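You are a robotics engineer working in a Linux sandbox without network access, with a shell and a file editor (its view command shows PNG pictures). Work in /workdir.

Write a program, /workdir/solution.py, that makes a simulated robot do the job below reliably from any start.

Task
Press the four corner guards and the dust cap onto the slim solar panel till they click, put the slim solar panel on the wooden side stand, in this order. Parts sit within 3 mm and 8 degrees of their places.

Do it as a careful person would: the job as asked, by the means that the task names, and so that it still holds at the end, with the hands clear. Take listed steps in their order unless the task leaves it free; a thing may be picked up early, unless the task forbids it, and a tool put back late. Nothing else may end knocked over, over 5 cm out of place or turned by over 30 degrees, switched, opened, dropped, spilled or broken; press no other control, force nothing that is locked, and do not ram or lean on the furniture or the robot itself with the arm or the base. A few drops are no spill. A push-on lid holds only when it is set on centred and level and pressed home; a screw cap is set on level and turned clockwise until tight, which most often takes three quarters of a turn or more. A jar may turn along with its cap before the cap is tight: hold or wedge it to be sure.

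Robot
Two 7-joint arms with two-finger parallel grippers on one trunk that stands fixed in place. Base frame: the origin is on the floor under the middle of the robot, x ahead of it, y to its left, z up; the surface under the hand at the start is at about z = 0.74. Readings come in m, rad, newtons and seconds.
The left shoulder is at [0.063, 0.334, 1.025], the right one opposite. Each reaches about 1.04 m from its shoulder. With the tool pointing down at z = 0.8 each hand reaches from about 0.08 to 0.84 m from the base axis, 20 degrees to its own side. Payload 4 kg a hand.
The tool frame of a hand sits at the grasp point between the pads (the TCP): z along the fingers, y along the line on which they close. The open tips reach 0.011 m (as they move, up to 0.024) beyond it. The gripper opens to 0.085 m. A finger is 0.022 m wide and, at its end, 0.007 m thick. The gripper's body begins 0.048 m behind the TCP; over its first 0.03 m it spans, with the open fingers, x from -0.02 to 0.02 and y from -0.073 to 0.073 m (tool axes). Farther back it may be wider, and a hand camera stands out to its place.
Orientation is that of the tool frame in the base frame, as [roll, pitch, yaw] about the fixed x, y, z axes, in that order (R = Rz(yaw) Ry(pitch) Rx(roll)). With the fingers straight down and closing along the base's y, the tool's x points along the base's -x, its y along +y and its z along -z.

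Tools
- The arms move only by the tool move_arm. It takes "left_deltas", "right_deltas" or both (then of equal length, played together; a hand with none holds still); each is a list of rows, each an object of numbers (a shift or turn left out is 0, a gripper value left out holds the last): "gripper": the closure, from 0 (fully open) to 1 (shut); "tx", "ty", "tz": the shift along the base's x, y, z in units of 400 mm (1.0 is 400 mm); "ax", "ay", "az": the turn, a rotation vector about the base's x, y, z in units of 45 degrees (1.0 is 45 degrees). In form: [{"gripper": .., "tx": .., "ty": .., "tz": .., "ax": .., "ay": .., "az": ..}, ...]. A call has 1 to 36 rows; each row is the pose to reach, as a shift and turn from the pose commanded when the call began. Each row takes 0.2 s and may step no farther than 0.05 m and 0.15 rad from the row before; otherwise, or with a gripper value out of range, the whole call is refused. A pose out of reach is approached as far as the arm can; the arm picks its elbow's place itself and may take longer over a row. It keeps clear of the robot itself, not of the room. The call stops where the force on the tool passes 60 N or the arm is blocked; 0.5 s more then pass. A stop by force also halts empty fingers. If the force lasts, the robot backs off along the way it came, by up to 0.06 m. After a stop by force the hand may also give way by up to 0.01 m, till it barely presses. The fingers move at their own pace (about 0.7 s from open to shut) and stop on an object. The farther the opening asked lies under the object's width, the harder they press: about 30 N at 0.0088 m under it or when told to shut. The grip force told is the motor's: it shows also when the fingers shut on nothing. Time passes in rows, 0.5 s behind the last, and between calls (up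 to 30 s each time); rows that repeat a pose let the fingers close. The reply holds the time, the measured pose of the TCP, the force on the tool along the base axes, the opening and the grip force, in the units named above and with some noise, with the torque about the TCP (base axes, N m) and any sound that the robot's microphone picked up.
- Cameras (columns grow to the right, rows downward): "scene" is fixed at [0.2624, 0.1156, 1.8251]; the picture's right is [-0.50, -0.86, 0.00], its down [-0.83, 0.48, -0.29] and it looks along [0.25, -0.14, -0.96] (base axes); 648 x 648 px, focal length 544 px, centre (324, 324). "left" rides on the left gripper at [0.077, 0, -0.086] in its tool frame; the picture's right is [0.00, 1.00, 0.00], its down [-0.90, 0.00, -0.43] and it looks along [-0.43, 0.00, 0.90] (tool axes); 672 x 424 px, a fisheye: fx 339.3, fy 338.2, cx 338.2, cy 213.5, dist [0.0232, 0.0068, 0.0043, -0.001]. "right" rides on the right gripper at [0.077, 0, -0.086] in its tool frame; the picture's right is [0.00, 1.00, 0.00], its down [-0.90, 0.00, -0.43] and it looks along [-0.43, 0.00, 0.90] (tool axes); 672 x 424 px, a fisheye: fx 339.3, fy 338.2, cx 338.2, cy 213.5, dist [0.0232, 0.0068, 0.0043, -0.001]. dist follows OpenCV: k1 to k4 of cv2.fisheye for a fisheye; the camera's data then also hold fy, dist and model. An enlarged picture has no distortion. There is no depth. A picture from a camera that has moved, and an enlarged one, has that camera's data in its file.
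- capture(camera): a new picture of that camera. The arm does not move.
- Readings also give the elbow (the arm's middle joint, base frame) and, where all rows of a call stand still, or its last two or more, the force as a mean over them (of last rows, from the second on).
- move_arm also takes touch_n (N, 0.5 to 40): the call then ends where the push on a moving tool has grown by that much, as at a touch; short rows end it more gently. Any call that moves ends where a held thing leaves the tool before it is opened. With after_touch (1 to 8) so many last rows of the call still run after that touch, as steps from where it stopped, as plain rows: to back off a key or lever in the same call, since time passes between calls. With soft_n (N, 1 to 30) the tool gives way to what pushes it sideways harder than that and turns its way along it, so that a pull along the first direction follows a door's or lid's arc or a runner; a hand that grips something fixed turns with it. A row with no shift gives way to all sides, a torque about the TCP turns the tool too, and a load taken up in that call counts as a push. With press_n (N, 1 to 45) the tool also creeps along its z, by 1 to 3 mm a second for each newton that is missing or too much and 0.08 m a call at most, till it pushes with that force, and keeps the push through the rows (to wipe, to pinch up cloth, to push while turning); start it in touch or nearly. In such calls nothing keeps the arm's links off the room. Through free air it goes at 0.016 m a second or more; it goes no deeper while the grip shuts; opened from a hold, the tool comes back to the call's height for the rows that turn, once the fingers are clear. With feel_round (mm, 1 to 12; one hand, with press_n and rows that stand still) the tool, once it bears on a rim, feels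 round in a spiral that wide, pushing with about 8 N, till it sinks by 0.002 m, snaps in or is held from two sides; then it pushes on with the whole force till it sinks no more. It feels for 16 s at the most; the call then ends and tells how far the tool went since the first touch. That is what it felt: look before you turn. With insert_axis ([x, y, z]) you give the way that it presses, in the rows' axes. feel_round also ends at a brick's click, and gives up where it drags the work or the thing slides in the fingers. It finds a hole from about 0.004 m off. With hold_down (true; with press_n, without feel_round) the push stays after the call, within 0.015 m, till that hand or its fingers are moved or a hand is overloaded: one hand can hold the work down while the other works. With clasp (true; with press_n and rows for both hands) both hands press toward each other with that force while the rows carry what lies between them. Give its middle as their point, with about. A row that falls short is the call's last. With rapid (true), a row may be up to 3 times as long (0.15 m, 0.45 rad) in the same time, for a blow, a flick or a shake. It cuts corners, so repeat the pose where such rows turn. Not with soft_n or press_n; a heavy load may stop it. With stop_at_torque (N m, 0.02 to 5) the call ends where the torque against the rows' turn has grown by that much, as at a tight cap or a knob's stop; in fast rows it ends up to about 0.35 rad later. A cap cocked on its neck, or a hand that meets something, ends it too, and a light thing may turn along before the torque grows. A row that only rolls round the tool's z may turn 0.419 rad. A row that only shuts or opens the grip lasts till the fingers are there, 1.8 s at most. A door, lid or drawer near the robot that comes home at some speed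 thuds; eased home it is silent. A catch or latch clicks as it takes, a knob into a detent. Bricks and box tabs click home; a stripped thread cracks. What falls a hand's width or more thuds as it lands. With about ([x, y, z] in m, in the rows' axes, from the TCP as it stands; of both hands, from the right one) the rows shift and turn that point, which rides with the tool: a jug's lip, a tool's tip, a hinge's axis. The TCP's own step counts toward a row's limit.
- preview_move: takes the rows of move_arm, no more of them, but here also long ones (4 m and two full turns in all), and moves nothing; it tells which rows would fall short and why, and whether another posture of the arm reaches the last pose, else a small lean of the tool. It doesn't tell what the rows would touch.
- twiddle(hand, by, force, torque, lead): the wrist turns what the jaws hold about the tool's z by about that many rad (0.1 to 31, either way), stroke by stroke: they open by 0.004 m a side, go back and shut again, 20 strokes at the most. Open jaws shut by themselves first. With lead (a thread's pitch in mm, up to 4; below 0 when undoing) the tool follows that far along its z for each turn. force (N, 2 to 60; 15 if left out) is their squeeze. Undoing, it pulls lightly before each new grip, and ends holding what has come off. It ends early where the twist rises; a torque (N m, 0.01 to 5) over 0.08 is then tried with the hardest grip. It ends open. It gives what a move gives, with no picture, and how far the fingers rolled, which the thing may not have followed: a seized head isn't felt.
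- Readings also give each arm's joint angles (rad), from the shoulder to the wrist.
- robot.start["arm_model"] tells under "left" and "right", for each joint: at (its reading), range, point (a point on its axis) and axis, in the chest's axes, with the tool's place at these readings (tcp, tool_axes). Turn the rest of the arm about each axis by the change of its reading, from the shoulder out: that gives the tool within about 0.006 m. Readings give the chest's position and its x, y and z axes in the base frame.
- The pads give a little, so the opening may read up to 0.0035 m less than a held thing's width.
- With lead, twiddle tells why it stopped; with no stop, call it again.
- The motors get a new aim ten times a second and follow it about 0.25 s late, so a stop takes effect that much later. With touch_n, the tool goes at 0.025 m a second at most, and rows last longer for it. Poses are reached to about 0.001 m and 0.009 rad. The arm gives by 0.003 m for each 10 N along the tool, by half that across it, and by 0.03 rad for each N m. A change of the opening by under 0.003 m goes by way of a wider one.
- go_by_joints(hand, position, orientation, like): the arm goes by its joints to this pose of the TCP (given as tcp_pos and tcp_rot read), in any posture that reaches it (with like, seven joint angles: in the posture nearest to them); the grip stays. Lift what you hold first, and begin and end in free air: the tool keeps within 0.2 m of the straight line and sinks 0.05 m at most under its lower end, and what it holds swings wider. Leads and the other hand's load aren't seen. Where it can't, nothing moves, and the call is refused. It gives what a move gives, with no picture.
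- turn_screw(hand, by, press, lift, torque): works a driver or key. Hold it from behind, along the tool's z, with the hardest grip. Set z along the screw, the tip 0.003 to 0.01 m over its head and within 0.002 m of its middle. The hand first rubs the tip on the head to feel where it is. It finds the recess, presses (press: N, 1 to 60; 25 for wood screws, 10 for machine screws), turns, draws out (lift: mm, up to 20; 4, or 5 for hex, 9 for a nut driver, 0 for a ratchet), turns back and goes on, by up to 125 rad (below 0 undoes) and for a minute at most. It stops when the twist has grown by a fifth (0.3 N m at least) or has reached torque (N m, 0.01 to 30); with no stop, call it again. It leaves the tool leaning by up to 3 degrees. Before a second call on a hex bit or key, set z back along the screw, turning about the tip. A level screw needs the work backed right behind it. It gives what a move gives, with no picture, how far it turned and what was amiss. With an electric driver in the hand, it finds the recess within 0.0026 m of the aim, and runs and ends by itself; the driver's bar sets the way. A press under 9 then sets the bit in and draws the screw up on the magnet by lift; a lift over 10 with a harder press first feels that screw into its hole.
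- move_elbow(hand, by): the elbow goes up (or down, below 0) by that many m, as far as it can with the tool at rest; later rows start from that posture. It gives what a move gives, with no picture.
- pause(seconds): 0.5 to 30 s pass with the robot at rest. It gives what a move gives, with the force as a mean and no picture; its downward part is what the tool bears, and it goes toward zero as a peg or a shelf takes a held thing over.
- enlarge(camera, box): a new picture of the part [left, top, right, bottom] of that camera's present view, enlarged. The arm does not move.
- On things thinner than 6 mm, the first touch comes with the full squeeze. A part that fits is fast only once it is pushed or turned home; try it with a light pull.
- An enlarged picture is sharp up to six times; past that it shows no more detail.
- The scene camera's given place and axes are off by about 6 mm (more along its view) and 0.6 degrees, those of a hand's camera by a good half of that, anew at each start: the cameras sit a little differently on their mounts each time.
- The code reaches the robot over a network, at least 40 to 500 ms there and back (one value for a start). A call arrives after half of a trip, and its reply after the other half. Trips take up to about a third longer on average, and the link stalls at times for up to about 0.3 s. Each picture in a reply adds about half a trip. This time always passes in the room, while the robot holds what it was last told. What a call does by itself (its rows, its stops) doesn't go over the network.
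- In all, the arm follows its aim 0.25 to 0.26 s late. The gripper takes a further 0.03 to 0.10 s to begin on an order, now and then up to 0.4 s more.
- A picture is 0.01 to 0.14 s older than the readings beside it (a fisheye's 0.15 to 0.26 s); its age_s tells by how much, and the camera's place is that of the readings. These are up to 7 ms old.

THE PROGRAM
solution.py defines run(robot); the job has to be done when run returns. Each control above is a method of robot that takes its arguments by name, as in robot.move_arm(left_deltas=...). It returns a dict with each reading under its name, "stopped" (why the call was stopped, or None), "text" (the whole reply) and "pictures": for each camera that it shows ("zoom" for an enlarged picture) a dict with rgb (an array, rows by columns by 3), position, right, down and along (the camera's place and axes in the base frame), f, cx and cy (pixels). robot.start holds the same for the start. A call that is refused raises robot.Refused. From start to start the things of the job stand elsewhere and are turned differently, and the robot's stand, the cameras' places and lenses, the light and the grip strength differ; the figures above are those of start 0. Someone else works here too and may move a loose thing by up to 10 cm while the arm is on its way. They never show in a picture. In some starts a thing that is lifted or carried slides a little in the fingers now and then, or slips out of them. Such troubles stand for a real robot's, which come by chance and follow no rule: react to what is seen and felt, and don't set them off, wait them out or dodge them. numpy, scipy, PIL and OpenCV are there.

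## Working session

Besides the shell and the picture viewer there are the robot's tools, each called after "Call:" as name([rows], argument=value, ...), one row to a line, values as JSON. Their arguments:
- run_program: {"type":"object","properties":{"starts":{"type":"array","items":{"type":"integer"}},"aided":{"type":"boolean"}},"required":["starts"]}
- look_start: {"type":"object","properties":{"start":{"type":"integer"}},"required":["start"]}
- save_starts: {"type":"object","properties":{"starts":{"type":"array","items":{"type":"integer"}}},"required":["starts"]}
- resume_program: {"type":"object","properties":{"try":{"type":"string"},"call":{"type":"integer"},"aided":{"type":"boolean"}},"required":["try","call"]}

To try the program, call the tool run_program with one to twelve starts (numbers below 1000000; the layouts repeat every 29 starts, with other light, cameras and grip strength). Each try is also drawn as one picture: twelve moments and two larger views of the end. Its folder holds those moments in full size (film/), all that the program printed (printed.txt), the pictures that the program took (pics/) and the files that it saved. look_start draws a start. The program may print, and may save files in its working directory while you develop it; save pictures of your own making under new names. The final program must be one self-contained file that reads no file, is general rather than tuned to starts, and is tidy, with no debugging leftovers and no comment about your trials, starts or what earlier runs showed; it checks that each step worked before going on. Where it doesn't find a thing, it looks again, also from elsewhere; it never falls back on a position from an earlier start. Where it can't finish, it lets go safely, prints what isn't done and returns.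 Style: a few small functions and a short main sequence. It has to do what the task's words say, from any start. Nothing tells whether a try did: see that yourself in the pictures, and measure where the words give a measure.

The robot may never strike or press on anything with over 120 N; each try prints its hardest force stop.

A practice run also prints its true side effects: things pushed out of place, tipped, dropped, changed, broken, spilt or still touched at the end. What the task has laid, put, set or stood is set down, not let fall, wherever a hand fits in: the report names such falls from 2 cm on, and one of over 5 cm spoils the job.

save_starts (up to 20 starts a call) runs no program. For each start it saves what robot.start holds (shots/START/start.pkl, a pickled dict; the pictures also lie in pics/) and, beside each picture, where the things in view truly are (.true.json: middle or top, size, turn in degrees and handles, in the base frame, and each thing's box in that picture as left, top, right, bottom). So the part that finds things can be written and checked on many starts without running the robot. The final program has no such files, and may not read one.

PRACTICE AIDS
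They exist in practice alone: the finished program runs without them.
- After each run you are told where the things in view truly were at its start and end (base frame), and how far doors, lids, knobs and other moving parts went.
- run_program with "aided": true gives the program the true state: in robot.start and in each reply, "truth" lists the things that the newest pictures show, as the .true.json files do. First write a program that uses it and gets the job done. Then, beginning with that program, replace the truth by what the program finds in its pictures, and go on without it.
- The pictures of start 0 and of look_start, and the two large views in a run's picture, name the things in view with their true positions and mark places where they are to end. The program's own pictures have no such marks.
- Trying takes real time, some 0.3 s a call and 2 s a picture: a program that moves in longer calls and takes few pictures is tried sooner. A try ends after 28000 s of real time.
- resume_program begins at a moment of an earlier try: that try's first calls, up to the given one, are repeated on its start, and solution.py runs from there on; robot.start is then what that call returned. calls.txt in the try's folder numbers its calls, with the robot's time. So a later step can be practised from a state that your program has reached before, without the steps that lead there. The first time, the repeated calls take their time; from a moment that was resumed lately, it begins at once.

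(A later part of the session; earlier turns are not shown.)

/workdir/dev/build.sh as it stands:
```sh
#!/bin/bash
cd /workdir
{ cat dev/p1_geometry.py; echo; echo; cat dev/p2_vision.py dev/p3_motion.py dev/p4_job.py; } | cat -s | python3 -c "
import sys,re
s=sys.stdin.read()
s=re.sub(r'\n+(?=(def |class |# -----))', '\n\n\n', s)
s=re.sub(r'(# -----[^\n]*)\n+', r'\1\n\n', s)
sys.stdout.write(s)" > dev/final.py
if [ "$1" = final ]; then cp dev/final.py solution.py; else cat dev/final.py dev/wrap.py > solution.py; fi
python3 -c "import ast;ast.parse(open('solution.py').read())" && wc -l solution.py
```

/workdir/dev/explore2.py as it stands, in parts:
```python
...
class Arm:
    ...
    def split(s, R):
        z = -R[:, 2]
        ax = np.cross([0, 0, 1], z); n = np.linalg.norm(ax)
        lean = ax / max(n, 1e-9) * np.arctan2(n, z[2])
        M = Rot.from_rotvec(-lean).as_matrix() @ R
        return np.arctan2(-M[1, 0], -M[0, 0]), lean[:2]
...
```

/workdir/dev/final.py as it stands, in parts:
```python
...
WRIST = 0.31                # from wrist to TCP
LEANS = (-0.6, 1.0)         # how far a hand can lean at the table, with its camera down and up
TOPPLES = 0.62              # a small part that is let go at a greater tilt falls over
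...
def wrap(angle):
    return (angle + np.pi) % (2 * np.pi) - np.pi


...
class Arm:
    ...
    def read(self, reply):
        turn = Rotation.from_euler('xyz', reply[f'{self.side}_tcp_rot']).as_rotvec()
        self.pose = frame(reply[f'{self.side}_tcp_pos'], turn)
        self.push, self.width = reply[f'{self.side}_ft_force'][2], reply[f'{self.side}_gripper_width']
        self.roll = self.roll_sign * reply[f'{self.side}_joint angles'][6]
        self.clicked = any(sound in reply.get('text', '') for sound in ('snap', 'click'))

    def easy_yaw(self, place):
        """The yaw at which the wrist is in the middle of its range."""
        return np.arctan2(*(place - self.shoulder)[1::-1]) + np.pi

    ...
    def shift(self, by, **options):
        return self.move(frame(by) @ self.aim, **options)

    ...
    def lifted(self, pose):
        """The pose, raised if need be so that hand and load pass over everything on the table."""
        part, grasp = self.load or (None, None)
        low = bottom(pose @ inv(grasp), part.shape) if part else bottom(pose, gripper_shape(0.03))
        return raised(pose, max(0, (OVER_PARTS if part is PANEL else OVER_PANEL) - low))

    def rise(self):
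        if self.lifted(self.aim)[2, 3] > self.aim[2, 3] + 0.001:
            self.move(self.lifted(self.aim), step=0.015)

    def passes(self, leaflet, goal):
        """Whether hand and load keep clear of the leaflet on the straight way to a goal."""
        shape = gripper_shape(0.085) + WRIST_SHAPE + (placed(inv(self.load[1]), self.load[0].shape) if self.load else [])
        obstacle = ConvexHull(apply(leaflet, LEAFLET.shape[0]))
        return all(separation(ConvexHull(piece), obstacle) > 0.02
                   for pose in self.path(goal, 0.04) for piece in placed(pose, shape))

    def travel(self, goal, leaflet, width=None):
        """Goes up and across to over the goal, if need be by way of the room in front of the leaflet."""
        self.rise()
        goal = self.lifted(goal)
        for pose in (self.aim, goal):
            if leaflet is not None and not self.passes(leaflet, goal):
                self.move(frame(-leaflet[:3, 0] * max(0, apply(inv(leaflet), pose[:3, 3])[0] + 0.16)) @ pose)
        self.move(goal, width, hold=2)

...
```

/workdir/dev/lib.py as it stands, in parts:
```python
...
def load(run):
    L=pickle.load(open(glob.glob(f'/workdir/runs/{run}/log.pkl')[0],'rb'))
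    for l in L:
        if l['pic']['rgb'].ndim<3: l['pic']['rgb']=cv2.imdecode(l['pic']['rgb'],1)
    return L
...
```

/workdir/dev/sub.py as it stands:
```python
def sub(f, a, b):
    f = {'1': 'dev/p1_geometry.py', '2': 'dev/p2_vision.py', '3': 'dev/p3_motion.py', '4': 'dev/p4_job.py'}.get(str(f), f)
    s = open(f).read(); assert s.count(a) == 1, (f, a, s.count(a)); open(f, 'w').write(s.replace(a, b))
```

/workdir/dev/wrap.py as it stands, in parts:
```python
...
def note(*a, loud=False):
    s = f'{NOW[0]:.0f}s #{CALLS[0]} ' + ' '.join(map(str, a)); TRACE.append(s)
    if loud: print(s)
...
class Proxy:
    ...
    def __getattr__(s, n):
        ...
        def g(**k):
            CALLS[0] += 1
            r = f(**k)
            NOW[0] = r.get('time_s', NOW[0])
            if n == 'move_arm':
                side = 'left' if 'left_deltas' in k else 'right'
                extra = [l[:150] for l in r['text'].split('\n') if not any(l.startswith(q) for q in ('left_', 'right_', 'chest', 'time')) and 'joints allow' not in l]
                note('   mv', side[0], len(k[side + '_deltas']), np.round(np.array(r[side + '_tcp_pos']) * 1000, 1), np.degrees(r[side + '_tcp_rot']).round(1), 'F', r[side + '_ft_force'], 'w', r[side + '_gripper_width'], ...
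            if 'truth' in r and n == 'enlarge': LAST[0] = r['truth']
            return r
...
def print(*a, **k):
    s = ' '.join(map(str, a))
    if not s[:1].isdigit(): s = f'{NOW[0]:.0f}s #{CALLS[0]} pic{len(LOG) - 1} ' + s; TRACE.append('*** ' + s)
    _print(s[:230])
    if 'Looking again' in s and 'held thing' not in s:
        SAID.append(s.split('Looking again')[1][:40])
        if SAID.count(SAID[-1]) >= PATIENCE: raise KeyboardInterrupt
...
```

```bash
cd /workdir; python3 - <<'E'
import pickle, numpy as np
np.set_printoptions(suppress=True, linewidth=200, precision=2)
for n in range(29):
    s=pickle.load(open(f'shots/{n}/start.pkl','rb'))
    print(n, np.array(s['left_joint angles']), np.array(s['left_tcp_pos']), np.array(s['right_joint angles']), np.array(s['right_tcp_pos']))
s=pickle.load(open(f'shots/0/start.pkl','rb'))
for side in ('left','right'):
    m=s['arm_model'][side]
    for k,v in m.items(): print(side,k,np.round(np.array(v),3).tolist())
E
```

```text
0 [ 0.67  0.55  1.07  1.42 -0.48  1.45 -2.75] [0.53 0.31 1.03] [-0.17  0.53 -0.81  1.37  0.38  1.4   2.51] [ 0.51 -0.19  1.03]
1 [-0.05  0.37 -0.76  1.45  0.26  1.43  2.43] [0.44 0.14 1.06] [-0.75  0.69 -1.5   1.63  0.69  1.48  2.34] [ 0.46 -0.29  1.02]
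2 [-0.23  0.41 -0.67  1.48  0.26  1.34  2.68] [0.49 0.23 1.03] [ 0.1   0.34 -0.57  1.33  0.18  1.52  2.49] [ 0.44 -0.13  1.1 ]
3 [-0.12  0.43 -0.57  1.44  0.23  1.35  2.67] [0.5  0.21 1.03] [-0.19  0.29 -0.8   1.48  0.21  1.46  2.53] [ 0.42 -0.18  1.09]
4 [ 0.02  0.17 -0.38  1.56  0.06  1.43  2.73] [0.41 0.21 1.09] [ 0.02  0.59 -0.69  1.29  0.37  1.38  2.46] [ 0.53 -0.13  1.01]
5 [-0.63  0.48 -1.47  1.57  0.48  1.53  2.29] [0.41 0.21 1.08] [-0.5   0.38 -1.25  1.45  0.36  1.57  2.41] [ 0.42 -0.2   1.11]
6 [ 0.61  0.2   1.04  1.51 -0.17  1.53 -2.71] [0.43 0.41 1.11] [ 0.18  0.57 -0.47  1.19  0.25  1.43  2.52] [ 0.53 -0.11  1.03]
7 [-0.57  0.69 -1.32  1.33  0.67  1.6   2.48] [0.52 0.28 1.06] [ 0.22  0.35 -0.45  1.32  0.15  1.5   2.49] [ 0.45 -0.11  1.09]
8 [-0.78  0.69 -1.63  1.5   0.69  1.67  2.35] [0.45 0.3  1.08] [ 0.07  0.33 -0.58  1.4   0.18  1.46  2.5 ] [ 0.44 -0.13  1.08]
9 [-0.77  0.39 -1.22  1.42  0.36  1.58  2.72] [0.45 0.31 1.11] [ 0.28  0.43 -0.45  1.41  0.19  1.34  2.41] [ 0.45 -0.08  1.03]
10 [-0.65  0.61 -1.33  1.58  0.6   1.43  2.41] [0.47 0.27 1.02] [-0.32  0.52 -0.98  1.36  0.43  1.49  2.51] [ 0.5  -0.21  1.06]
11 [-0.36  0.24 -0.56  1.5   0.13  1.44  2.94] [0.45 0.3  1.08] [ 0.15  0.62 -0.57  1.24  0.33  1.37  2.44] [ 0.53 -0.1   1.  ]
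12 [-0.5   0.65 -1.27  1.51  0.62  1.44  2.35] [0.49 0.23 1.02] [-0.11  0.32 -0.77  1.41  0.22  1.5   2.5 ] [ 0.43 -0.16  1.1 ]
13 [-0.33  0.37 -0.68  1.59  0.24  1.26  2.75] [0.47 0.26 1.01] [-0.11  0.34 -0.77  1.52  0.24  1.37  2.47] [ 0.43 -0.15  1.05]
14 [-0.12  0.33 -0.45  1.42  0.14  1.43  2.82] [0.48 0.25 1.07] [ 0.1   0.61 -0.62  1.24  0.34  1.4   2.46] [ 0.53 -0.11  1.01]
15 [ 0.5   0.46  0.9   1.34 -0.36  1.51 -2.77] [0.53 0.35 1.07] [ 0.04  0.39 -0.69  1.42  0.25  1.42  2.42] [ 0.44 -0.12  1.06]
16 [-0.76  0.56 -1.35  1.62  0.55  1.41  2.5 ] [0.46 0.3  1.03] [-0.05  0.53 -0.67  1.34  0.33  1.38  2.53] [ 0.52 -0.16  1.02]
17 [-0.28  0.51 -0.88  1.44  0.39  1.38  2.53] [0.5  0.21 1.03] [-0.07  0.56 -0.69  1.4   0.36  1.31  2.5 ] [ 0.52 -0.16  1.  ]
18 [-0.08  0.43 -0.55  1.38  0.22  1.4   2.67] [0.5  0.2  1.05] [-0.3   0.26 -0.87  1.5   0.2   1.47  2.57] [ 0.42 -0.19  1.09]
19 [-0.8   0.52 -1.37  1.54  0.51  1.5   2.55] [0.45 0.3  1.06] [ 0.71  0.33 -0.07  1.51  0.02  1.3   2.36] [ 0.38 -0.03  1.03]
20 [-0.09  0.28 -0.67  1.48  0.17  1.45  2.56] [0.43 0.17 1.08] [-0.18  0.33 -0.86  1.45  0.25  1.48  2.47] [ 0.43 -0.16  1.09]
21 [ 0.65  0.59  1.29  1.6  -0.57  1.39 -2.44] [0.49 0.39 1.  ] [ 0.14  0.39 -0.56  1.44  0.21  1.37  2.43] [ 0.45 -0.11  1.05]
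22 [ 0.59  0.41  1.15  1.48 -0.38  1.49 -2.58] [0.48 0.4  1.07] [ 0.37  0.47 -0.36  1.4   0.17  1.3   2.4 ] [ 0.46 -0.06  1.01]
23 [ 0.12  0.35 -0.54  1.38  0.18  1.46  2.49] [0.44 0.12 1.08] [-0.63  0.35 -1.3   1.56  0.34  1.48  2.46] [ 0.41 -0.22  1.09]
24 [-0.2   0.28 -0.46  1.43  0.12  1.46  2.88] [0.47 0.27 1.09] [ 0.05  0.33 -0.6   1.4   0.18  1.47  2.5 ] [ 0.44 -0.14  1.08]
25 [ 0.47  0.47  0.94  1.36 -0.37  1.49 -2.7 ] [0.52 0.38 1.06] [ 0.35  0.41 -0.33  1.37  0.13  1.38  2.46] [ 0.45 -0.08  1.04]
26 [ 0.01  0.18 -0.41  1.57  0.07  1.4   2.71] [0.41 0.2  1.08] [-0.19  0.54 -0.83  1.41  0.4   1.36  2.5 ] [ 0.51 -0.19  1.02]
27 [-0.7   0.41 -1.19  1.45  0.38  1.53  2.67] [0.46 0.3  1.09] [-0.21  0.52 -0.82  1.4   0.38  1.38  2.53] [ 0.51 -0.2   1.03]
28 [ 0.23  0.36 -0.43  1.38  0.15  1.44  2.49] [0.45 0.11 1.07] [-0.44  0.54 -1.13  1.38  0.48  1.52  2.49] [ 0.49 -0.23  1.07]
left at [0.668, 0.546, 1.068, 1.419, -0.476, 1.452, -2.749]
left range [[-3.054, 3.054], [-2.199, 2.199], [-3.054, 3.054], [0.035, 2.531], [-3.054, 3.054], [-2.042, 2.042], [-3.054, 3.054]]
left point [[0.06, 0.33, -0.128], [0.063, 0.334, 0.0], [0.153, 0.272, 0.18], [0.241, 0.198, 0.357], [0.434, 0.272, 0.329], [0.531, 0.312, 0.316], [0.531, 0.312, 0.149]]
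left axis [[0.0, 0.0, -1.0], [0.619, 0.785, 0.0], [0.408, -0.322, 0.855], [-0.29, 0.842, 0.455], [0.918, 0.38, -0.118], [-0.382, 0.924, -0.0], [0.0, 0.0, -1.0]]Traceback (most recent call last):
    return bound(*args, **kwds)
numpy._core._exceptions._UFuncOutputCastingError: Cannot cast ufunc 'multiply' output from dtype('float64') to dtype('bool') with casting rule 'same_kind'

During handling of the above exception, another exception occurred:

Traceback (most recent call last):
  File "<stdin>", line 9, in <module>
numpy._core._exceptions._UFuncOutputCastingError: Cannot cast ufunc 'multiply' output from dtype('float64') to dtype('bool') with casting rule 'same_kind'
```

```bash
cd /workdir; grep -v fit_panel runs/029_start82/trace.txt | grep -v ' pattern' | grep -n 'q \[\|\*\*\*\|picked' | tail -42 | cut -c1-230
```

```text
80:105s #64 picked left corner guard [428.6 141.6 740. ][   0.     0.  -136.6] grasp [ 0.  -0.  39.9][180.   0.  -0.]
81:110s #65    mv l 20 [564.4 148.7 861.4] [180.    0.2   0.1] F [0.3, 0.1, 0.1] w 0.0163 39.1 q [0.4, 0.7, 0.0, 1.4, -0.0, 1.0, -0.3]  
83:112s #67    mv l 6 [626.8 177.7 834.2] [180.    0.2   0.1] F [-0.2, 0.4, 0.4] w 0.0163 39.1 q [0.3, 0.8, 0.0, 1.2, -0.0, 1.0, -0.2]  
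105:130s #87    mv l 12 [471.8 161.  854.8] [-179.8   -0.1  -72.2] F [0.3, 0.0, -0.3] w 0.0393 0.0 q [0.2, 0.6, -0.3, 1.8, 0.2, 0.8, 0.7]  
117:140s #97 picked left corner guard [483.8 124.5 740. ][  0.    0.  130.9] grasp [-0.   0.  39.9][180.   0. 180.]
118:142s #98    mv l 9 [564.4 -51.8 860.4] [180.    0.1  -0.2] F [0.3, -0.1, -0.1] w 0.0161 39.1 q [0.7, 0.9, 0.0, 1.0, -0.0, 1.2, -0.6]  
143:164s #121    mv l 18 [ 419.4  449.7 1080.6] [-179.9   -0.1   54.3] F [0.1, -1.1, 0.8] w 0.0259 0.1 q [0.0, 0.2, 0.4, 1.6, -0.1, 1.4, -0.6]  
144:167s #122    mv r 13 [464.3 -90.8 853.7] [179.9   0.   80.3] F [-0.2, -0.5, 0.9] w 0.0404 0.0 q [0.2, 0.6, -0.4, 1.7, 0.3, 0.9, 0.6]  
147:171s #124    mv r 16 [468.  -50.2 833.5] [179.9  -0.1 -28.7] F [-0.2, 0.2, -1.1] w 0.0278 0.1 q [0.7, 0.7, 0.1, 1.6, -0.1, 0.8, -1.0]  
152:177s #128 picked right corner guard [467.9 -50.  740. ][   0.     0.  -118.7] grasp [ 0.   0.  39.9][180.   0.  90.]
153:179s #129    mv r 6 [564.1 -52.1 860.5] [179.9   0.1  -0.2] F [-1.0, -0.6, 0.4] w 0.016 38.8 q [0.5, 0.8, -0.0, 1.3, 0.0, 1.1, -0.5]  
155:180s #131    mv r 6 [625.9 -82.1 833.7] [179.9   0.1  -0.3] F [0.1, 0.9, 0.7] w 0.016 39.3 q [0.4, 0.9, -0.0, 1.1, 0.0, 1.1, -0.4]  
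178:199s #152    mv r 15 [ 419.1 -449.7 1079. ] [180.   -0.2 -42.3] F [0.7, -0.2, -0.1] w 0.0254 0.0 q [-0.1, 0.2, 0.2, 1.6, -0.0, 1.4, -0.4]  
179:203s #153    mv l 17 [712.5 193.2 854. ] [179.8   0.1 -60.7] F [0.2, -0.5, -0.8] w 0.0397 0.0 q [0.2, 1.0, -0.1, 0.8, 0.1, 1.3, 0.8]  
182:205s #155    mv l 6 [734.3 157.4 833.5] [179.8   0.  -90. ] F [0.4, 0.4, 0.0] w 0.0306 0.0 q [0.2, 1.2, -0.2, 0.6, 0.2, 1.4, 1.3]  
188:*** 211s #160 pic24 Looking again: the fingers missed the dust cap.
192:218s #164    mv l 14 [ 449.5  180.9 1150. ] [-179.8    0.1  179.9] F [0.0, -1.2, 0.0] w 0.0854 0.1 q [-0.1, 0.3, -0.6, 1.2, 0.2, 1.7, 2.6]  
193:225s #165    mv r 30 [ 449.4 -180.  1149.9] [-180.     0.   179.9] F [-0.7, -0.2, 1.3] w 0.0853 0.1 q [0.0, 0.3, -0.5, 1.2, 0.1, 1.7, 2.7]  
196:233s #168    mv l 36 [ 469.5  259.6 1120.2] [-180.     0.1   90. ] F [-0.3, -0.6, -0.2] w 0.0056 0.1 q [0.3, 0.2, 0.2, 1.3, -0.0, 1.6, -1.7]  
197:241s #169    mv r 36 [ 469.7 -260.  1119.4] [-179.9    0.1  -89.9] F [-0.3, -0.5, -0.4] w 0.0061 0.1 q [0.4, 0.2, 0.3, 1.4, -0.1, 1.6, -1.7]  
201:250s #172    mv l 8 [ 421.3  450.2 1080. ] [-179.9    0.1  114.6] F [1.1, -0.8, 1.1] w 0.0056 0.2 q [-0.0, 0.2, 0.4, 1.6, -0.1, 1.4, -1.6]  
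202:254s #173    mv r 14 [583.4  17.5 942.1] [-180.     0.     0.2] F [-0.4, -0.2, -0.2] w 0.0853 0.0 q [0.5, 0.9, -0.1, 0.9, 0.1, 1.4, -0.6]  
207:260s #177    mv r 15 [ 419.6 -450.5 1080.9] [-180.    0.  -53.] F [-0.9, -0.6, -0.4] w 0.0853 0.1 q [-0.1, 0.2, 0.3, 1.6, -0.0, 1.4, -0.6]  
208:266s #178    mv l 31 [795.6 205.5 849.1] [-168.4    0.3 -104.5] F [0.3, 1.1, 1.0] w 0.0405 0.1 q [0.1, 1.1, -0.4, 0.7, 0.4, 1.2, 1.5]  
211:270s #180    mv l 13 [813.8 183.5 834.4] [-179.8  -48.2  -60.1] F [-0.2, -0.1, 0.1] w 0.0305 0.2 q [-0.4, 1.2, -0.8, 1.0, -0.1, 0.7, 1.3]  
216:275s #184 picked left dust cap [828.7 158.1 740. ][0. 0. 0.] grasp [-6.4 11.1 26. ][180.  -48.1 -60. ]
217:278s #185    mv l 6 [601.2 205.6 836.7] [-179.8  -48.2  -60.2] F [-0.1, -0.7, 0.5] w 0.0188 38.6 q [-0.8, 1.1, -1.0, 1.9, -0.1, 0.2, 1.4]  
218:283s #186    mv l 22 [439.2  -7.3 835.9] [179.8 -48.   30.1] F [-0.1, -0.4, -0.3] w 0.0188 39.1 q [1.0, 0.9, -0.3, 1.7, -2.0, -1.2, 0.6]  
222:288s #190    mv l 7 [439.4  -7.2 766.7] [179.9 -48.1  30. ] F [-0.2, 0.3, 1.6] w 0.0188 38.2 q [1.0, 1.0, -0.3, 1.7, -1.9, -1.2, 0.4] stopped in row 7 (left hand): the force on the tool changed by as much as was asked; the com
226:294s #193    mv l 12 [413.3 -22.3 854.5] [-179.9    0.1    5.1] F [0.6, 0.2, -0.2] w 0.0403 0.0 q [0.3, 0.8, -0.9, 1.6, -2.5, -1.1, 1.7]  
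229:298s #195    mv l 14 [450.6  -0.5 833. ] [179.9   0.1 -90.2] F [-0.6, 0.4, -0.4] w 0.0302 0.0 q [0.1, 1.4, -1.7, 1.5, -1.7, -1.7, 3.1]  
235:305s #200 picked left dust cap [451.2  -0.4 740. ][0. 0. 0.] grasp [-0. -0. 28.][180.   0. -90.]
236:306s #201    mv l 6 [456.5  -0.7 839.4] [-179.9    0.1  -89.8] F [-0.5, -0.2, -0.1] w 0.019 39.0 q [0.1, 1.6, -2.0, 1.5, -1.5, -2.0, 3.1]  ['left hand out of reach, approached as far as the arm can: row 1 (row 1: joint 7 at it
237:*** 306s #201 pic32 Looking again: the left arm stopped short: None.
238:309s #202    mv l 10 [449.6   0.5 837.5] [179.9   0.  -30.3] F [0.1, -0.8, -0.1] w 0.019 38.8 q [0.1, 1.4, -1.7, 1.5, -1.8, -1.7, 2.0]  
241:313s #205    mv l 7 [449.9   0.1 768.4] [179.9   0.  -30.4] F [0.5, -0.2, -0.5] w 0.019 38.5 q [0.1, 1.5, -1.6, 1.6, -1.6, -1.6, 2.0] stopped in row 7 (left hand): the force on the tool changed by as much as was asked; the com
247:320s #210    mv l 21 [477.4 100.4 946.8] [-180.    -0.2  -83.9] F [-0.1, -0.6, -0.1] w 0.0852 0.0 q [-0.1, 1.4, -2.1, 1.5, -1.8, -2.0, 3.1]  ['left hand out of reach, approached as far as the arm can: row 7 (row 7: joint 6, 7 
248:*** 320s #210 pic32 Looking again: the left arm stopped short: None.
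251:322s #213    mv l 15 [477.  101.5 947.3] [-179.9    0.1  -83.7] F [-0.3, 0.8, 0.2] w 0.0852 0.1 q [-0.1, 1.4, -2.1, 1.5, -1.8, -2.1, 3.1]  ['left hand out of reach, approached as far as the arm can: row 1 (row 1: joint 6, 7 at
252:*** 322s #213 pic32 Looking again: the left arm stopped short: None.
255:325s #216    mv l 15 [475.7 101.4 948.5] [-179.6   -0.3  -84.2] F [-0.4, 0.8, 0.2] w 0.0852 0.0 q [-0.1, 1.4, -2.1, 1.5, -1.8, -2.0, 3.1]  ['left hand out of reach, approached as far as the arm can: row 1 (row 1: joint 6, 7 at
256:*** 325s #216 pic32 Looking again: the left arm stopped short: None.
```

Call:
save_starts(starts=[79,82,500,501,502,503,504,505,506,507,508,509,510,511,512,513,514,515,516,517])

```text
shots/79: start.pkl, pics/000_scene.true.json, pics/000_right.true.json, pics/000_left.true.json
shots/82: start.pkl, pics/000_scene.true.json, pics/000_right.true.json, pics/000_left.true.json
shots/500: start.pkl, pics/000_scene.true.json, pics/000_right.true.json, pics/000_left.true.json
shots/501: start.pkl, pics/000_scene.true.json, pics/000_right.true.json, pics/000_left.true.json
shots/502: start.pkl, pics/000_scene.true.json, pics/000_right.true.json, pics/000_left.true.json
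shots/503: start.pkl, pics/000_scene.true.json, pics/000_right.true.json, pics/000_left.true.json
shots/504: start.pkl, pics/000_scene.true.json, pics/000_right.true.json, pics/000_left.true.json
shots/505: start.pkl, pics/000_scene.true.json, pics/000_right.true.json, pics/000_left.true.json
shots/506: start.pkl, pics/000_scene.true.json, pics/000_right.true.json, pics/000_left.true.json
shots/507: start.pkl, pics/000_scene.true.json, pics/000_right.true.json, pics/000_left.true.json
shots/508: start.pkl, pics/000_scene.true.json, pics/000_right.true.json, pics/000_left.true.json
shots/509: start.pkl, pics/000_scene.true.json, pics/000_right.true.json, pics/000_left.true.json
shots/510: start.pkl, pics/000_scene.true.json, pics/000_right.true.json, pics/000_left.true.json
shots/511: start.pkl, pics/000_scene.true.json, pics/000_right.true.json, pics/000_left.true.json
shots/512: start.pkl, pics/000_scene.true.json, pics/000_right.true.json, pics/000_left.true.json
shots/513: start.pkl, pics/000_scene.true.json, pics/000_right.true.json, pics/000_left.true.json
shots/514: start.pkl, pics/000_scene.true.json, pics/000_right.true.json, pics/000_left.true.json
shots/515: start.pkl, pics/000_scene.true.json, pics/000_right.true.json, pics/000_left.true.json
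shots/516: start.pkl, pics/000_scene.true.json, pics/000_right.true.json, pics/000_left.true.json
shots/517: start.pkl, pics/000_scene.true.json, pics/000_right.true.json, pics/000_left.true.json
```

```bash
cd /workdir; python3 - <<'E'
import pickle, numpy as np
np.set_printoptions(suppress=True, linewidth=200, precision=2)
for n in [79,82]+list(range(500,518)):
    s=pickle.load(open(f'shots/{n}/start.pkl','rb'))
    print(n, np.array(s['left_joint angles']), np.array(s['left_tcp_pos']), np.array(s['right_joint angles']), np.array(s['right_tcp_pos']), np.array(s['chest position']))
for n in (0,79):
  s=pickle.load(open(f'shots/{n}/start.pkl','rb'))
  for side in ('left','right'):
    m=s['arm_model'][side]
    for k,v in m.items():
        if k!='range': print(n,side,k,v)
E
```

```text
79 [ 2.21 -0.73  1.35  1.58  0.72  1.71  2.33] [0.44 0.31 1.08] [ 0.09  0.59 -0.57  1.3   0.31  1.34  2.48] [ 0.53 -0.12  1.  ] [-0.   -0.    1.02]
82 [-0.17  0.33 -0.51  1.42  0.16  1.43  2.81] [0.48 0.25 1.07] [-0.19  0.29 -0.82  1.39  0.21  1.55  2.53] [ 0.43 -0.17  1.11] [ 0.   -0.    1.02]
500 [ 2.33 -0.73  1.48  1.6   0.73  1.61  2.3 ] [0.46 0.28 1.05] [ 0.22  0.38 -0.47  1.36  0.17  1.44  2.46] [ 0.45 -0.1   1.07] [ 0.   -0.    1.02]
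501 [-0.52  0.52 -0.91  1.48  0.41  1.34  2.72] [0.51 0.31 1.01] [-0.07  0.33 -0.72  1.47  0.22  1.43  2.49] [ 0.43 -0.15  1.07] [0.   0.   1.02]
502 [ 0.5   0.41  0.92  1.41 -0.32  1.48 -2.74] [0.5  0.37 1.07] [ 0.39  0.41 -0.32  1.28  0.13  1.47  2.45] [ 0.45 -0.07  1.07] [0.   0.   1.02]
503 [-0.07  0.32 -0.37  1.45  0.12  1.39  2.84] [0.48 0.25 1.06] [-0.29  0.26 -0.86  1.5   0.2   1.47  2.57] [ 0.42 -0.19  1.09] [0.   0.   1.02]
504 [ 0.26  0.39  0.57  1.43 -0.21  1.38 -2.83] [0.52 0.38 1.04] [ 0.14  0.39 -0.56  1.42  0.21  1.4   2.44] [ 0.45 -0.11  1.05] [-0.    0.    1.02]
505 [-0.1   0.27 -0.65  1.55  0.16  1.38  2.58] [0.42 0.18 1.06] [-0.52  0.38 -1.25  1.54  0.36  1.48  2.4 ] [ 0.41 -0.2   1.08] [-0.    0.    1.02]
506 [-0.48  0.36 -0.89  1.45  0.28  1.46  2.74] [0.47 0.27 1.08] [ 0.09  0.39 -0.61  1.47  0.23  1.35  2.43] [ 0.45 -0.12  1.04] [ 0.   -0.    1.02]
507 [ 0.49  0.58  0.91  1.45 -0.46  1.33 -2.69] [0.55 0.35 0.99] [-0.17  0.31 -0.79  1.52  0.22  1.4   2.51] [ 0.43 -0.17  1.06] [-0.   -0.    1.02]
508 [-0.13  0.4  -0.58  1.37  0.22  1.43  2.7 ] [0.5  0.22 1.06] [-0.17  0.3  -0.79  1.46  0.21  1.47  2.52] [ 0.43 -0.17  1.09] [-0.    0.    1.02]
509 [-0.75  0.57 -1.37  1.38  0.56  1.63  2.59] [0.48 0.32 1.09] [-0.02  0.35 -0.71  1.42  0.23  1.45  2.46] [ 0.44 -0.14  1.08] [ 0.   -0.    1.02]
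510 [ 0.01  0.2  -0.43  1.57  0.09  1.38  2.69] [0.42 0.19 1.07] [ 0.01  0.58 -0.69  1.26  0.36  1.42  2.47] [ 0.53 -0.13  1.03] [-0.    0.    1.02]
511 [-0.23  0.6  -0.91  1.46  0.48  1.31  2.42] [0.51 0.19 0.99] [-0.1   0.58 -0.76  1.41  0.41  1.31  2.46] [ 0.52 -0.16  0.99] [-0.   -0.    1.02]
512 [ 2.29 -0.79  1.46  1.38  0.81  1.78  2.48] [0.5  0.35 1.08] [ 0.71  0.34 -0.1   1.44  0.03  1.37  2.33] [ 0.38 -0.02  1.05] [-0.    0.    1.02]
513 [-0.12  0.47 -0.65  1.4   0.29  1.36  2.6 ] [0.51 0.19 1.03] [-0.48  0.55 -1.18  1.41  0.5   1.5   2.47] [ 0.49 -0.24  1.06] [-0.    0.    1.02]
514 [-0.46  0.59 -0.89  1.46  0.46  1.31  2.67] [0.53 0.29 0.99] [ 0.07  0.6  -0.6   1.32  0.34  1.32  2.47] [ 0.53 -0.12  0.99] [-0.   -0.    1.02]
515 [-0.84  0.56 -1.48  1.53  0.56  1.55  2.51] [0.45 0.31 1.07] [ 0.72  0.32 -0.07  1.41  0.02  1.41  2.35] [ 0.38 -0.02  1.07] [-0.   -0.    1.02]
516 [ 0.01  0.59 -0.72  1.23  0.38  1.45  2.45] [0.53 0.13 1.03] [-0.76  0.3  -1.36  1.56  0.3   1.52  2.54] [ 0.4  -0.24  1.1 ] [0.   0.   1.02]
517 [-0.22  0.41 -0.67  1.46  0.26  1.36  2.68] [0.49 0.23 1.04] [-0.05  0.33 -0.71  1.44  0.21  1.46  2.49] [ 0.44 -0.15  1.08] [-0.    0.    1.02]
0 left at [0.66794, 0.54611, 1.06814, 1.41948, -0.47613, 1.45159, -2.74924]
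0 left point [[0.06, 0.33, -0.1284], [0.0633, 0.3342, 0.0], [0.153, 0.2715, 0.1798], [0.2407, 0.1985, 0.3567], [0.4338, 0.2722, 0.3291], [0.531, 0.3123, 0.3165], [0.5312, 0.3121, 0.1491]]
0 left axis [[0.0, 0.0, -1.0], [0.6194, 0.7851, 0.0], [0.4077, -0.3217, 0.8546], [-0.2895, 0.8421, 0.4551], [0.9176, 0.3795, -0.1185], [-0.3822, 0.9241, -0.0001], [0.0005, 0.0001, -1.0]]
0 left slides [False, False, False, False, False, False, False]
0 left tcp [0.5312, 0.3121, 0.007]
0 left tool_axes [[-1.0, 0.0002, -0.0005], [0.0002, 1.0, 0.0001], [0.0005, 0.0001, -1.0]]
0 right at [-0.17418, 0.52814, -0.80791, 1.37392, 0.37874, 1.39749, 2.51258]
0 right point [[0.06, -0.33, -0.1284], [0.0591, -0.3353, 0.0], [0.1624, -0.36, 0.1817], [0.2636, -0.3733, 0.3658], [0.4265, -0.2475, 0.3321], [0.5107, -0.186, 0.3138], [0.5106, -0.1858, 0.1464]]
0 right axis [[0.0, 0.0, 1.0], [0.1734, 0.9849, 0.0], [-0.4963, 0.0874, -0.8638], [-0.4951, 0.7888, 0.3642], [-0.7965, -0.5795, 0.1726], [-0.5883, 0.8086, 0.0001], [0.0001, 0.0, 1.0]]
0 right slides [False, False, False, False, False, False, False]
0 right tcp [0.5106, -0.1858, 0.0043]
0 right tool_axes [[-1.0, 0.0, 0.0001], [0.0, 1.0, 0.0], [-0.0001, 0.0, -1.0]]
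79 left at [2.21552, -0.73059, 1.34739, 1.57656, 0.7182, 1.71356, 2.32425]
79 left point [[0.06, 0.33, -0.1284], [0.0643, 0.3268, 0.0], [0.1538, 0.4351, 0.1567], [0.2342, 0.5445, 0.3175], [0.3716, 0.3914, 0.3516], [0.4433, 0.3149, 0.3668], [0.4434, 0.3147, 0.1993]]
79 left axis [[0.0, 0.0, -1.0], [0.7993, -0.601, 0.0], [0.401, 0.5334, 0.7448], [0.6135, 0.4474, -0.6507], [0.678, -0.7209, 0.1435], [0.7284, 0.6851, 0.0006], [0.0013, -0.0005, -1.0]]
79 left slides [False, False, False, False, False, False, False]
79 left tcp [0.4436, 0.3146, 0.0573]
79 left tool_axes [[-1.0, -0.0014, -0.0013], [-0.0014, 1.0, -0.0005], [0.0013, -0.0005, -1.0]]
79 right at [0.0918, 0.58713, -0.57177, 1.29887, 0.31311, 1.34286, 2.48483]
79 right point [[0.06, -0.33, -0.1284], [0.0605, -0.3354, 0.0], [0.1771, -0.331, 0.1751], [0.2899, -0.3153, 0.3522], [0.4474, -0.1863, 0.3072], [0.5291, -0.1232, 0.2833], [0.5291, -0.123, 0.1158]]
79 right axis [[0.0, 0.0, 1.0], [-0.0916, 0.9958, 0.0], [-0.5517, -0.0508, -0.8325], [-0.5256, 0.7962, 0.2998], [-0.772, -0.5944, 0.2252], [-0.6102, 0.7923, -0.0003], [-0.0009, -0.0003, 1.0]]
79 right slides [False, False, False, False, False, False, False]
79 right tcp [0.5292, -0.123, -0.0262]
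79 right tool_axes [[-1.0, 0.0005, -0.0009], [0.0005, 1.0, 0.0003], [0.0009, 0.0003, -1.0]]
```

```bash
cd /workdir; mkdir -p dev/bk4; cp dev/p*.py dev/bk4/; cat > solution.py <<'E'
import numpy as np
def run(robot):
    for side, s in (('left',1),('right',-1)):
        pos=[0.45,0.4*s,1.1]
        yaw=np.arctan2(pos[1]-0.334*s,pos[0]-0.063)+np.pi
        try:
            r=robot.go_by_joints(hand=side, position=pos, orientation=[np.pi,0,float(yaw-np.pi)], like=[0,0.5,0,1.4,0,1.4,0])
            print(side, r['time_s'], r[side+'_tcp_pos'], r[side+'_tcp_rot'], r[side+'_joint angles'], r['stopped'])
            print([l for l in r['text'].split('\n') if not l.startswith(('left_','right_','chest'))])
        except robot.Refused as e: print('refused', e)
E
```

```text
(no output)
```

Call:
run_program(starts=[79,500,512])

```text
start 79: the program ran to its end; ended at 16 s after 2 calls; force stops 0; side effects: none; picture: runs/031_start79/film.png
truly, at the start (base frame, m): corner guard middle [0.511, 0.206, 0.754], turned 142.0 degrees; corner guard middle [0.566, 0.327, 0.754], turned -96.0 degrees; corner guard middle [0.817, 0.291, 0.754], turned -110.0 degrees; corner guard middle [0.421, -0.08, 0.754], turned -128.0 degrees; dust cap middle [0.436, 0.159, 0.748], turned -69.0 degrees; slim solar panel middle [0.563, 0.071, 0.757], turned 175.0 degrees; wooden side stand top [0.568, -0.247, 0.764], turned -90.0 degrees; leaflet middle [0.836, 0.01, 0.873], turned -92.0 degrees; spring plunger middle [0.518, -0.497, 0.773], turned -90.0 degrees; spring plunger middle [0.568, -0.497, 0.773], turned -90.0 degrees; spring plunger middle [0.468, -0.497, 0.773], turned -90.0 degrees; spring plunger middle [0.618, -0.497, 0.773], turned -90.0 degrees
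truly, at the end (base frame, m): corner guard middle [0.511, 0.206, 0.754], turned 142.0 degrees; corner guard middle [0.566, 0.327, 0.754], turned -96.0 degrees; corner guard middle [0.817, 0.291, 0.754], turned -110.0 degrees; corner guard middle [0.421, -0.08, 0.754], turned -128.0 degrees; dust cap middle [0.436, 0.159, 0.748], turned -69.0 degrees; slim solar panel middle [0.563, 0.071, 0.757], turned 175.0 degrees; wooden side stand top [0.568, -0.247, 0.764], turned -90.0 degrees; spring plunger middle [0.468, -0.497, 0.773], turned -90.0 degrees; spring plunger middle [0.518, -0.497, 0.773], turned -90.0 degrees; spring plunger middle [0.568, -0.497, 0.773], turned -90.0 degrees; spring plunger middle [0.618, -0.497, 0.773], turned -90.0 degrees; plunger holder middle [0.568, -0.497, 0.748], turned -90.0 degrees; spring plunger middle [0.668, -0.497, 0.773], turned -90.0 degrees; union nut middle [0.453, -0.646, 0.747], turned 90.0 degrees
left 7.5 [0.4504, 0.4005, 1.1001] [3.14, -0.002, 0.171] [-0.237, 0.201, -0.068, 1.457, 0.012, 1.482, -0.002] None
['time_s: 7.5']
right 15.6 [0.4504, -0.4, 1.1003] [3.138, 0.002, -0.168] [-0.209, 0.202, -0.04, 1.454, 0.012, 1.487, 0.002] None
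['time_s: 15.6']

start 500: the program ran to its end; ended at 15 s after 2 calls; force stops 0; side effects: none; picture: runs/031_start500/film.png
truly, at the start (base frame, m): corner guard middle [0.533, 0.082, 0.754], turned 167.0 degrees; corner guard middle [0.624, 0.327, 0.754], turned -67.0 degrees; corner guard middle [0.504, -0.161, 0.754], turned 82.0 degrees; corner guard middle [0.451, 0.146, 0.754], turned 9.0 degrees; dust cap middle [0.503, 0.213, 0.748], turned -144.0 degrees; slim solar panel middle [0.658, 0.098, 0.777], turned -90.0 degrees; wooden side stand top [0.618, -0.247, 0.764], turned -90.0 degrees
truly, at the end (base frame, m): corner guard middle [0.533, 0.082, 0.754], turned 167.0 degrees; corner guard middle [0.624, 0.327, 0.754], turned -67.0 degrees; corner guard middle [0.504, -0.161, 0.754], turned 82.0 degrees; corner guard middle [0.451, 0.146, 0.754], turned 9.0 degrees; dust cap middle [0.503, 0.213, 0.748], turned -144.0 degrees; slim solar panel middle [0.658, 0.098, 0.777], turned -90.0 degrees; wooden side stand top [0.618, -0.247, 0.764], turned -90.0 degrees; spring plunger middle [0.518, -0.497, 0.773], turned -90.0 degrees; spring plunger middle [0.568, -0.497, 0.773], turned -90.0 degrees; spring plunger middle [0.618, -0.497, 0.773], turned -90.0 degrees; plunger holder middle [0.618, -0.497, 0.748], turned -90.0 degrees; spring plunger middle [0.668, -0.497, 0.773], turned -90.0 degrees; union nut middle [0.503, -0.646, 0.747], turned 90.0 degrees; spring plunger middle [0.718, -0.497, 0.773], turned -90.0 degrees
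left 7.4 [0.45, 0.3999, 1.1002] [-3.141, -0.004, 0.164] [-0.232, 0.199, -0.066, 1.461, 0.014, 1.478, 0.002] None
['time_s: 7.4']
right 15.3 [0.4501, -0.3999, 1.0998] [3.141, 0.002, -0.169] [-0.23, 0.202, -0.065, 1.457, 0.012, 1.485, -0.002] None
['time_s: 15.3']

start 512: the program ran to its end; ended at 16 s after 2 calls; force stops 0; side effects: none; picture: runs/031_start512/film.png
truly, at the start (base frame, m): corner guard middle [0.532, 0.311, 0.754], turned 43.0 degrees; corner guard middle [0.602, 0.38, 0.754], turned -43.0 degrees; corner guard middle [0.491, 0.223, 0.754], turned -174.0 degrees; corner guard middle [0.755, 0.275, 0.754], turned -37.0 degrees; dust cap middle [0.558, 0.231, 0.748], turned -100.0 degrees; slim solar panel middle [0.612, 0.1, 0.757], turned -173.0 degrees; wooden side stand top [0.618, -0.247, 0.764], turned -90.0 degrees
truly, at the end (base frame, m): corner guard middle [0.532, 0.311, 0.754], turned 43.0 degrees; corner guard middle [0.602, 0.38, 0.754], turned -43.0 degrees; corner guard middle [0.491, 0.223, 0.754], turned -174.0 degrees; corner guard middle [0.755, 0.275, 0.754], turned -37.0 degrees; dust cap middle [0.558, 0.231, 0.748], turned -100.0 degrees; slim solar panel middle [0.612, 0.1, 0.757], turned -173.0 degrees; wooden side stand top [0.618, -0.247, 0.764], turned -90.0 degrees; spring plunger middle [0.518, -0.497, 0.773], turned -90.0 degrees; spring plunger middle [0.568, -0.497, 0.773], turned -90.0 degrees; spring plunger middle [0.618, -0.497, 0.773], turned -90.0 degrees; plunger holder middle [0.618, -0.497, 0.748], turned -90.0 degrees; spring plunger middle [0.668, -0.497, 0.773], turned -90.0 degrees; union nut middle [0.503, -0.646, 0.747], turned 90.0 degrees; spring plunger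 middle [0.718, -0.497, 0.773], turned -90.0 degrees
left 8.0 [0.4498, 0.4001, 1.0996] [-3.138, 0.0, 0.171] [-0.255, 0.202, -0.096, 1.459, 0.023, 1.482, -0.012] None
['time_s: 8.0']
right 15.5 [0.4495, -0.3998, 1.0999] [-3.14, 0.004, -0.168] [-0.22, 0.201, -0.047, 1.457, 0.007, 1.485, 0.003] None
['time_s: 15.5']
```

```bash
cd /workdir; python3 - <<'E'
exec(open('dev/sub.py').read())
sub(1, "LEANS = (-0.6, 1.0) ", "POSTURE = [0, 0.5, 0, 1.4, 0, 1.4, 0]   # joint angles far from the ends of their ranges\nLEANS = (-0.6, 1.0) ")
sub(3, """        self.roll = self.roll_sign * reply[f'{self.side}_joint angles'][6]
""", """        self.joints = np.array(reply[f'{self.side}_joint angles'])
        self.roll = self.roll_sign * self.joints[6]
""")
sub(3, """    def passes(self, leaflet, goal):""", """    def unfold(self):
        \"\"\"If shoulder or wrist is folded over, goes up and back into free air and regains the usual posture.\"\"\"
        q, place = self.joints, np.array([0.45, 0.4 * self.sign, 1.1])
        if (q[1] < 0 and max(abs(q[[0, 2]])) > 1.5) or (q[5] < 0 and abs(q[4]) > 1.4):
            with suppress(Retry):
                self.shift((place - self.aim[:3, 3]) * (1, 0, 1))
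            with suppress(self.robot.Refused):
                self.read(self.robot.go_by_joints(hand=self.side, position=place.tolist(), like=POSTURE,
                                                  orientation=[np.pi, 0, float(self.easy_yaw(place) - np.pi)]))
                self.aim = self.pose

    def passes(self, leaflet, goal):""")
sub(3, """        self.rise()
        goal = self.lifted(goal)
""", """        self.rise()
        self.unfold()
        goal = self.lifted(goal)
""")
sub('dev/wrap.py', """            if 'truth' in r and n""", """            if n == 'go_by_joints': note('go_by_joints', k['hand'], r[k['hand'] + '_joint angles'], r['stopped'], loud=True)
            if 'truth' in r and n""")
E
dev/build.sh
```

```text
1173 solution.py
```

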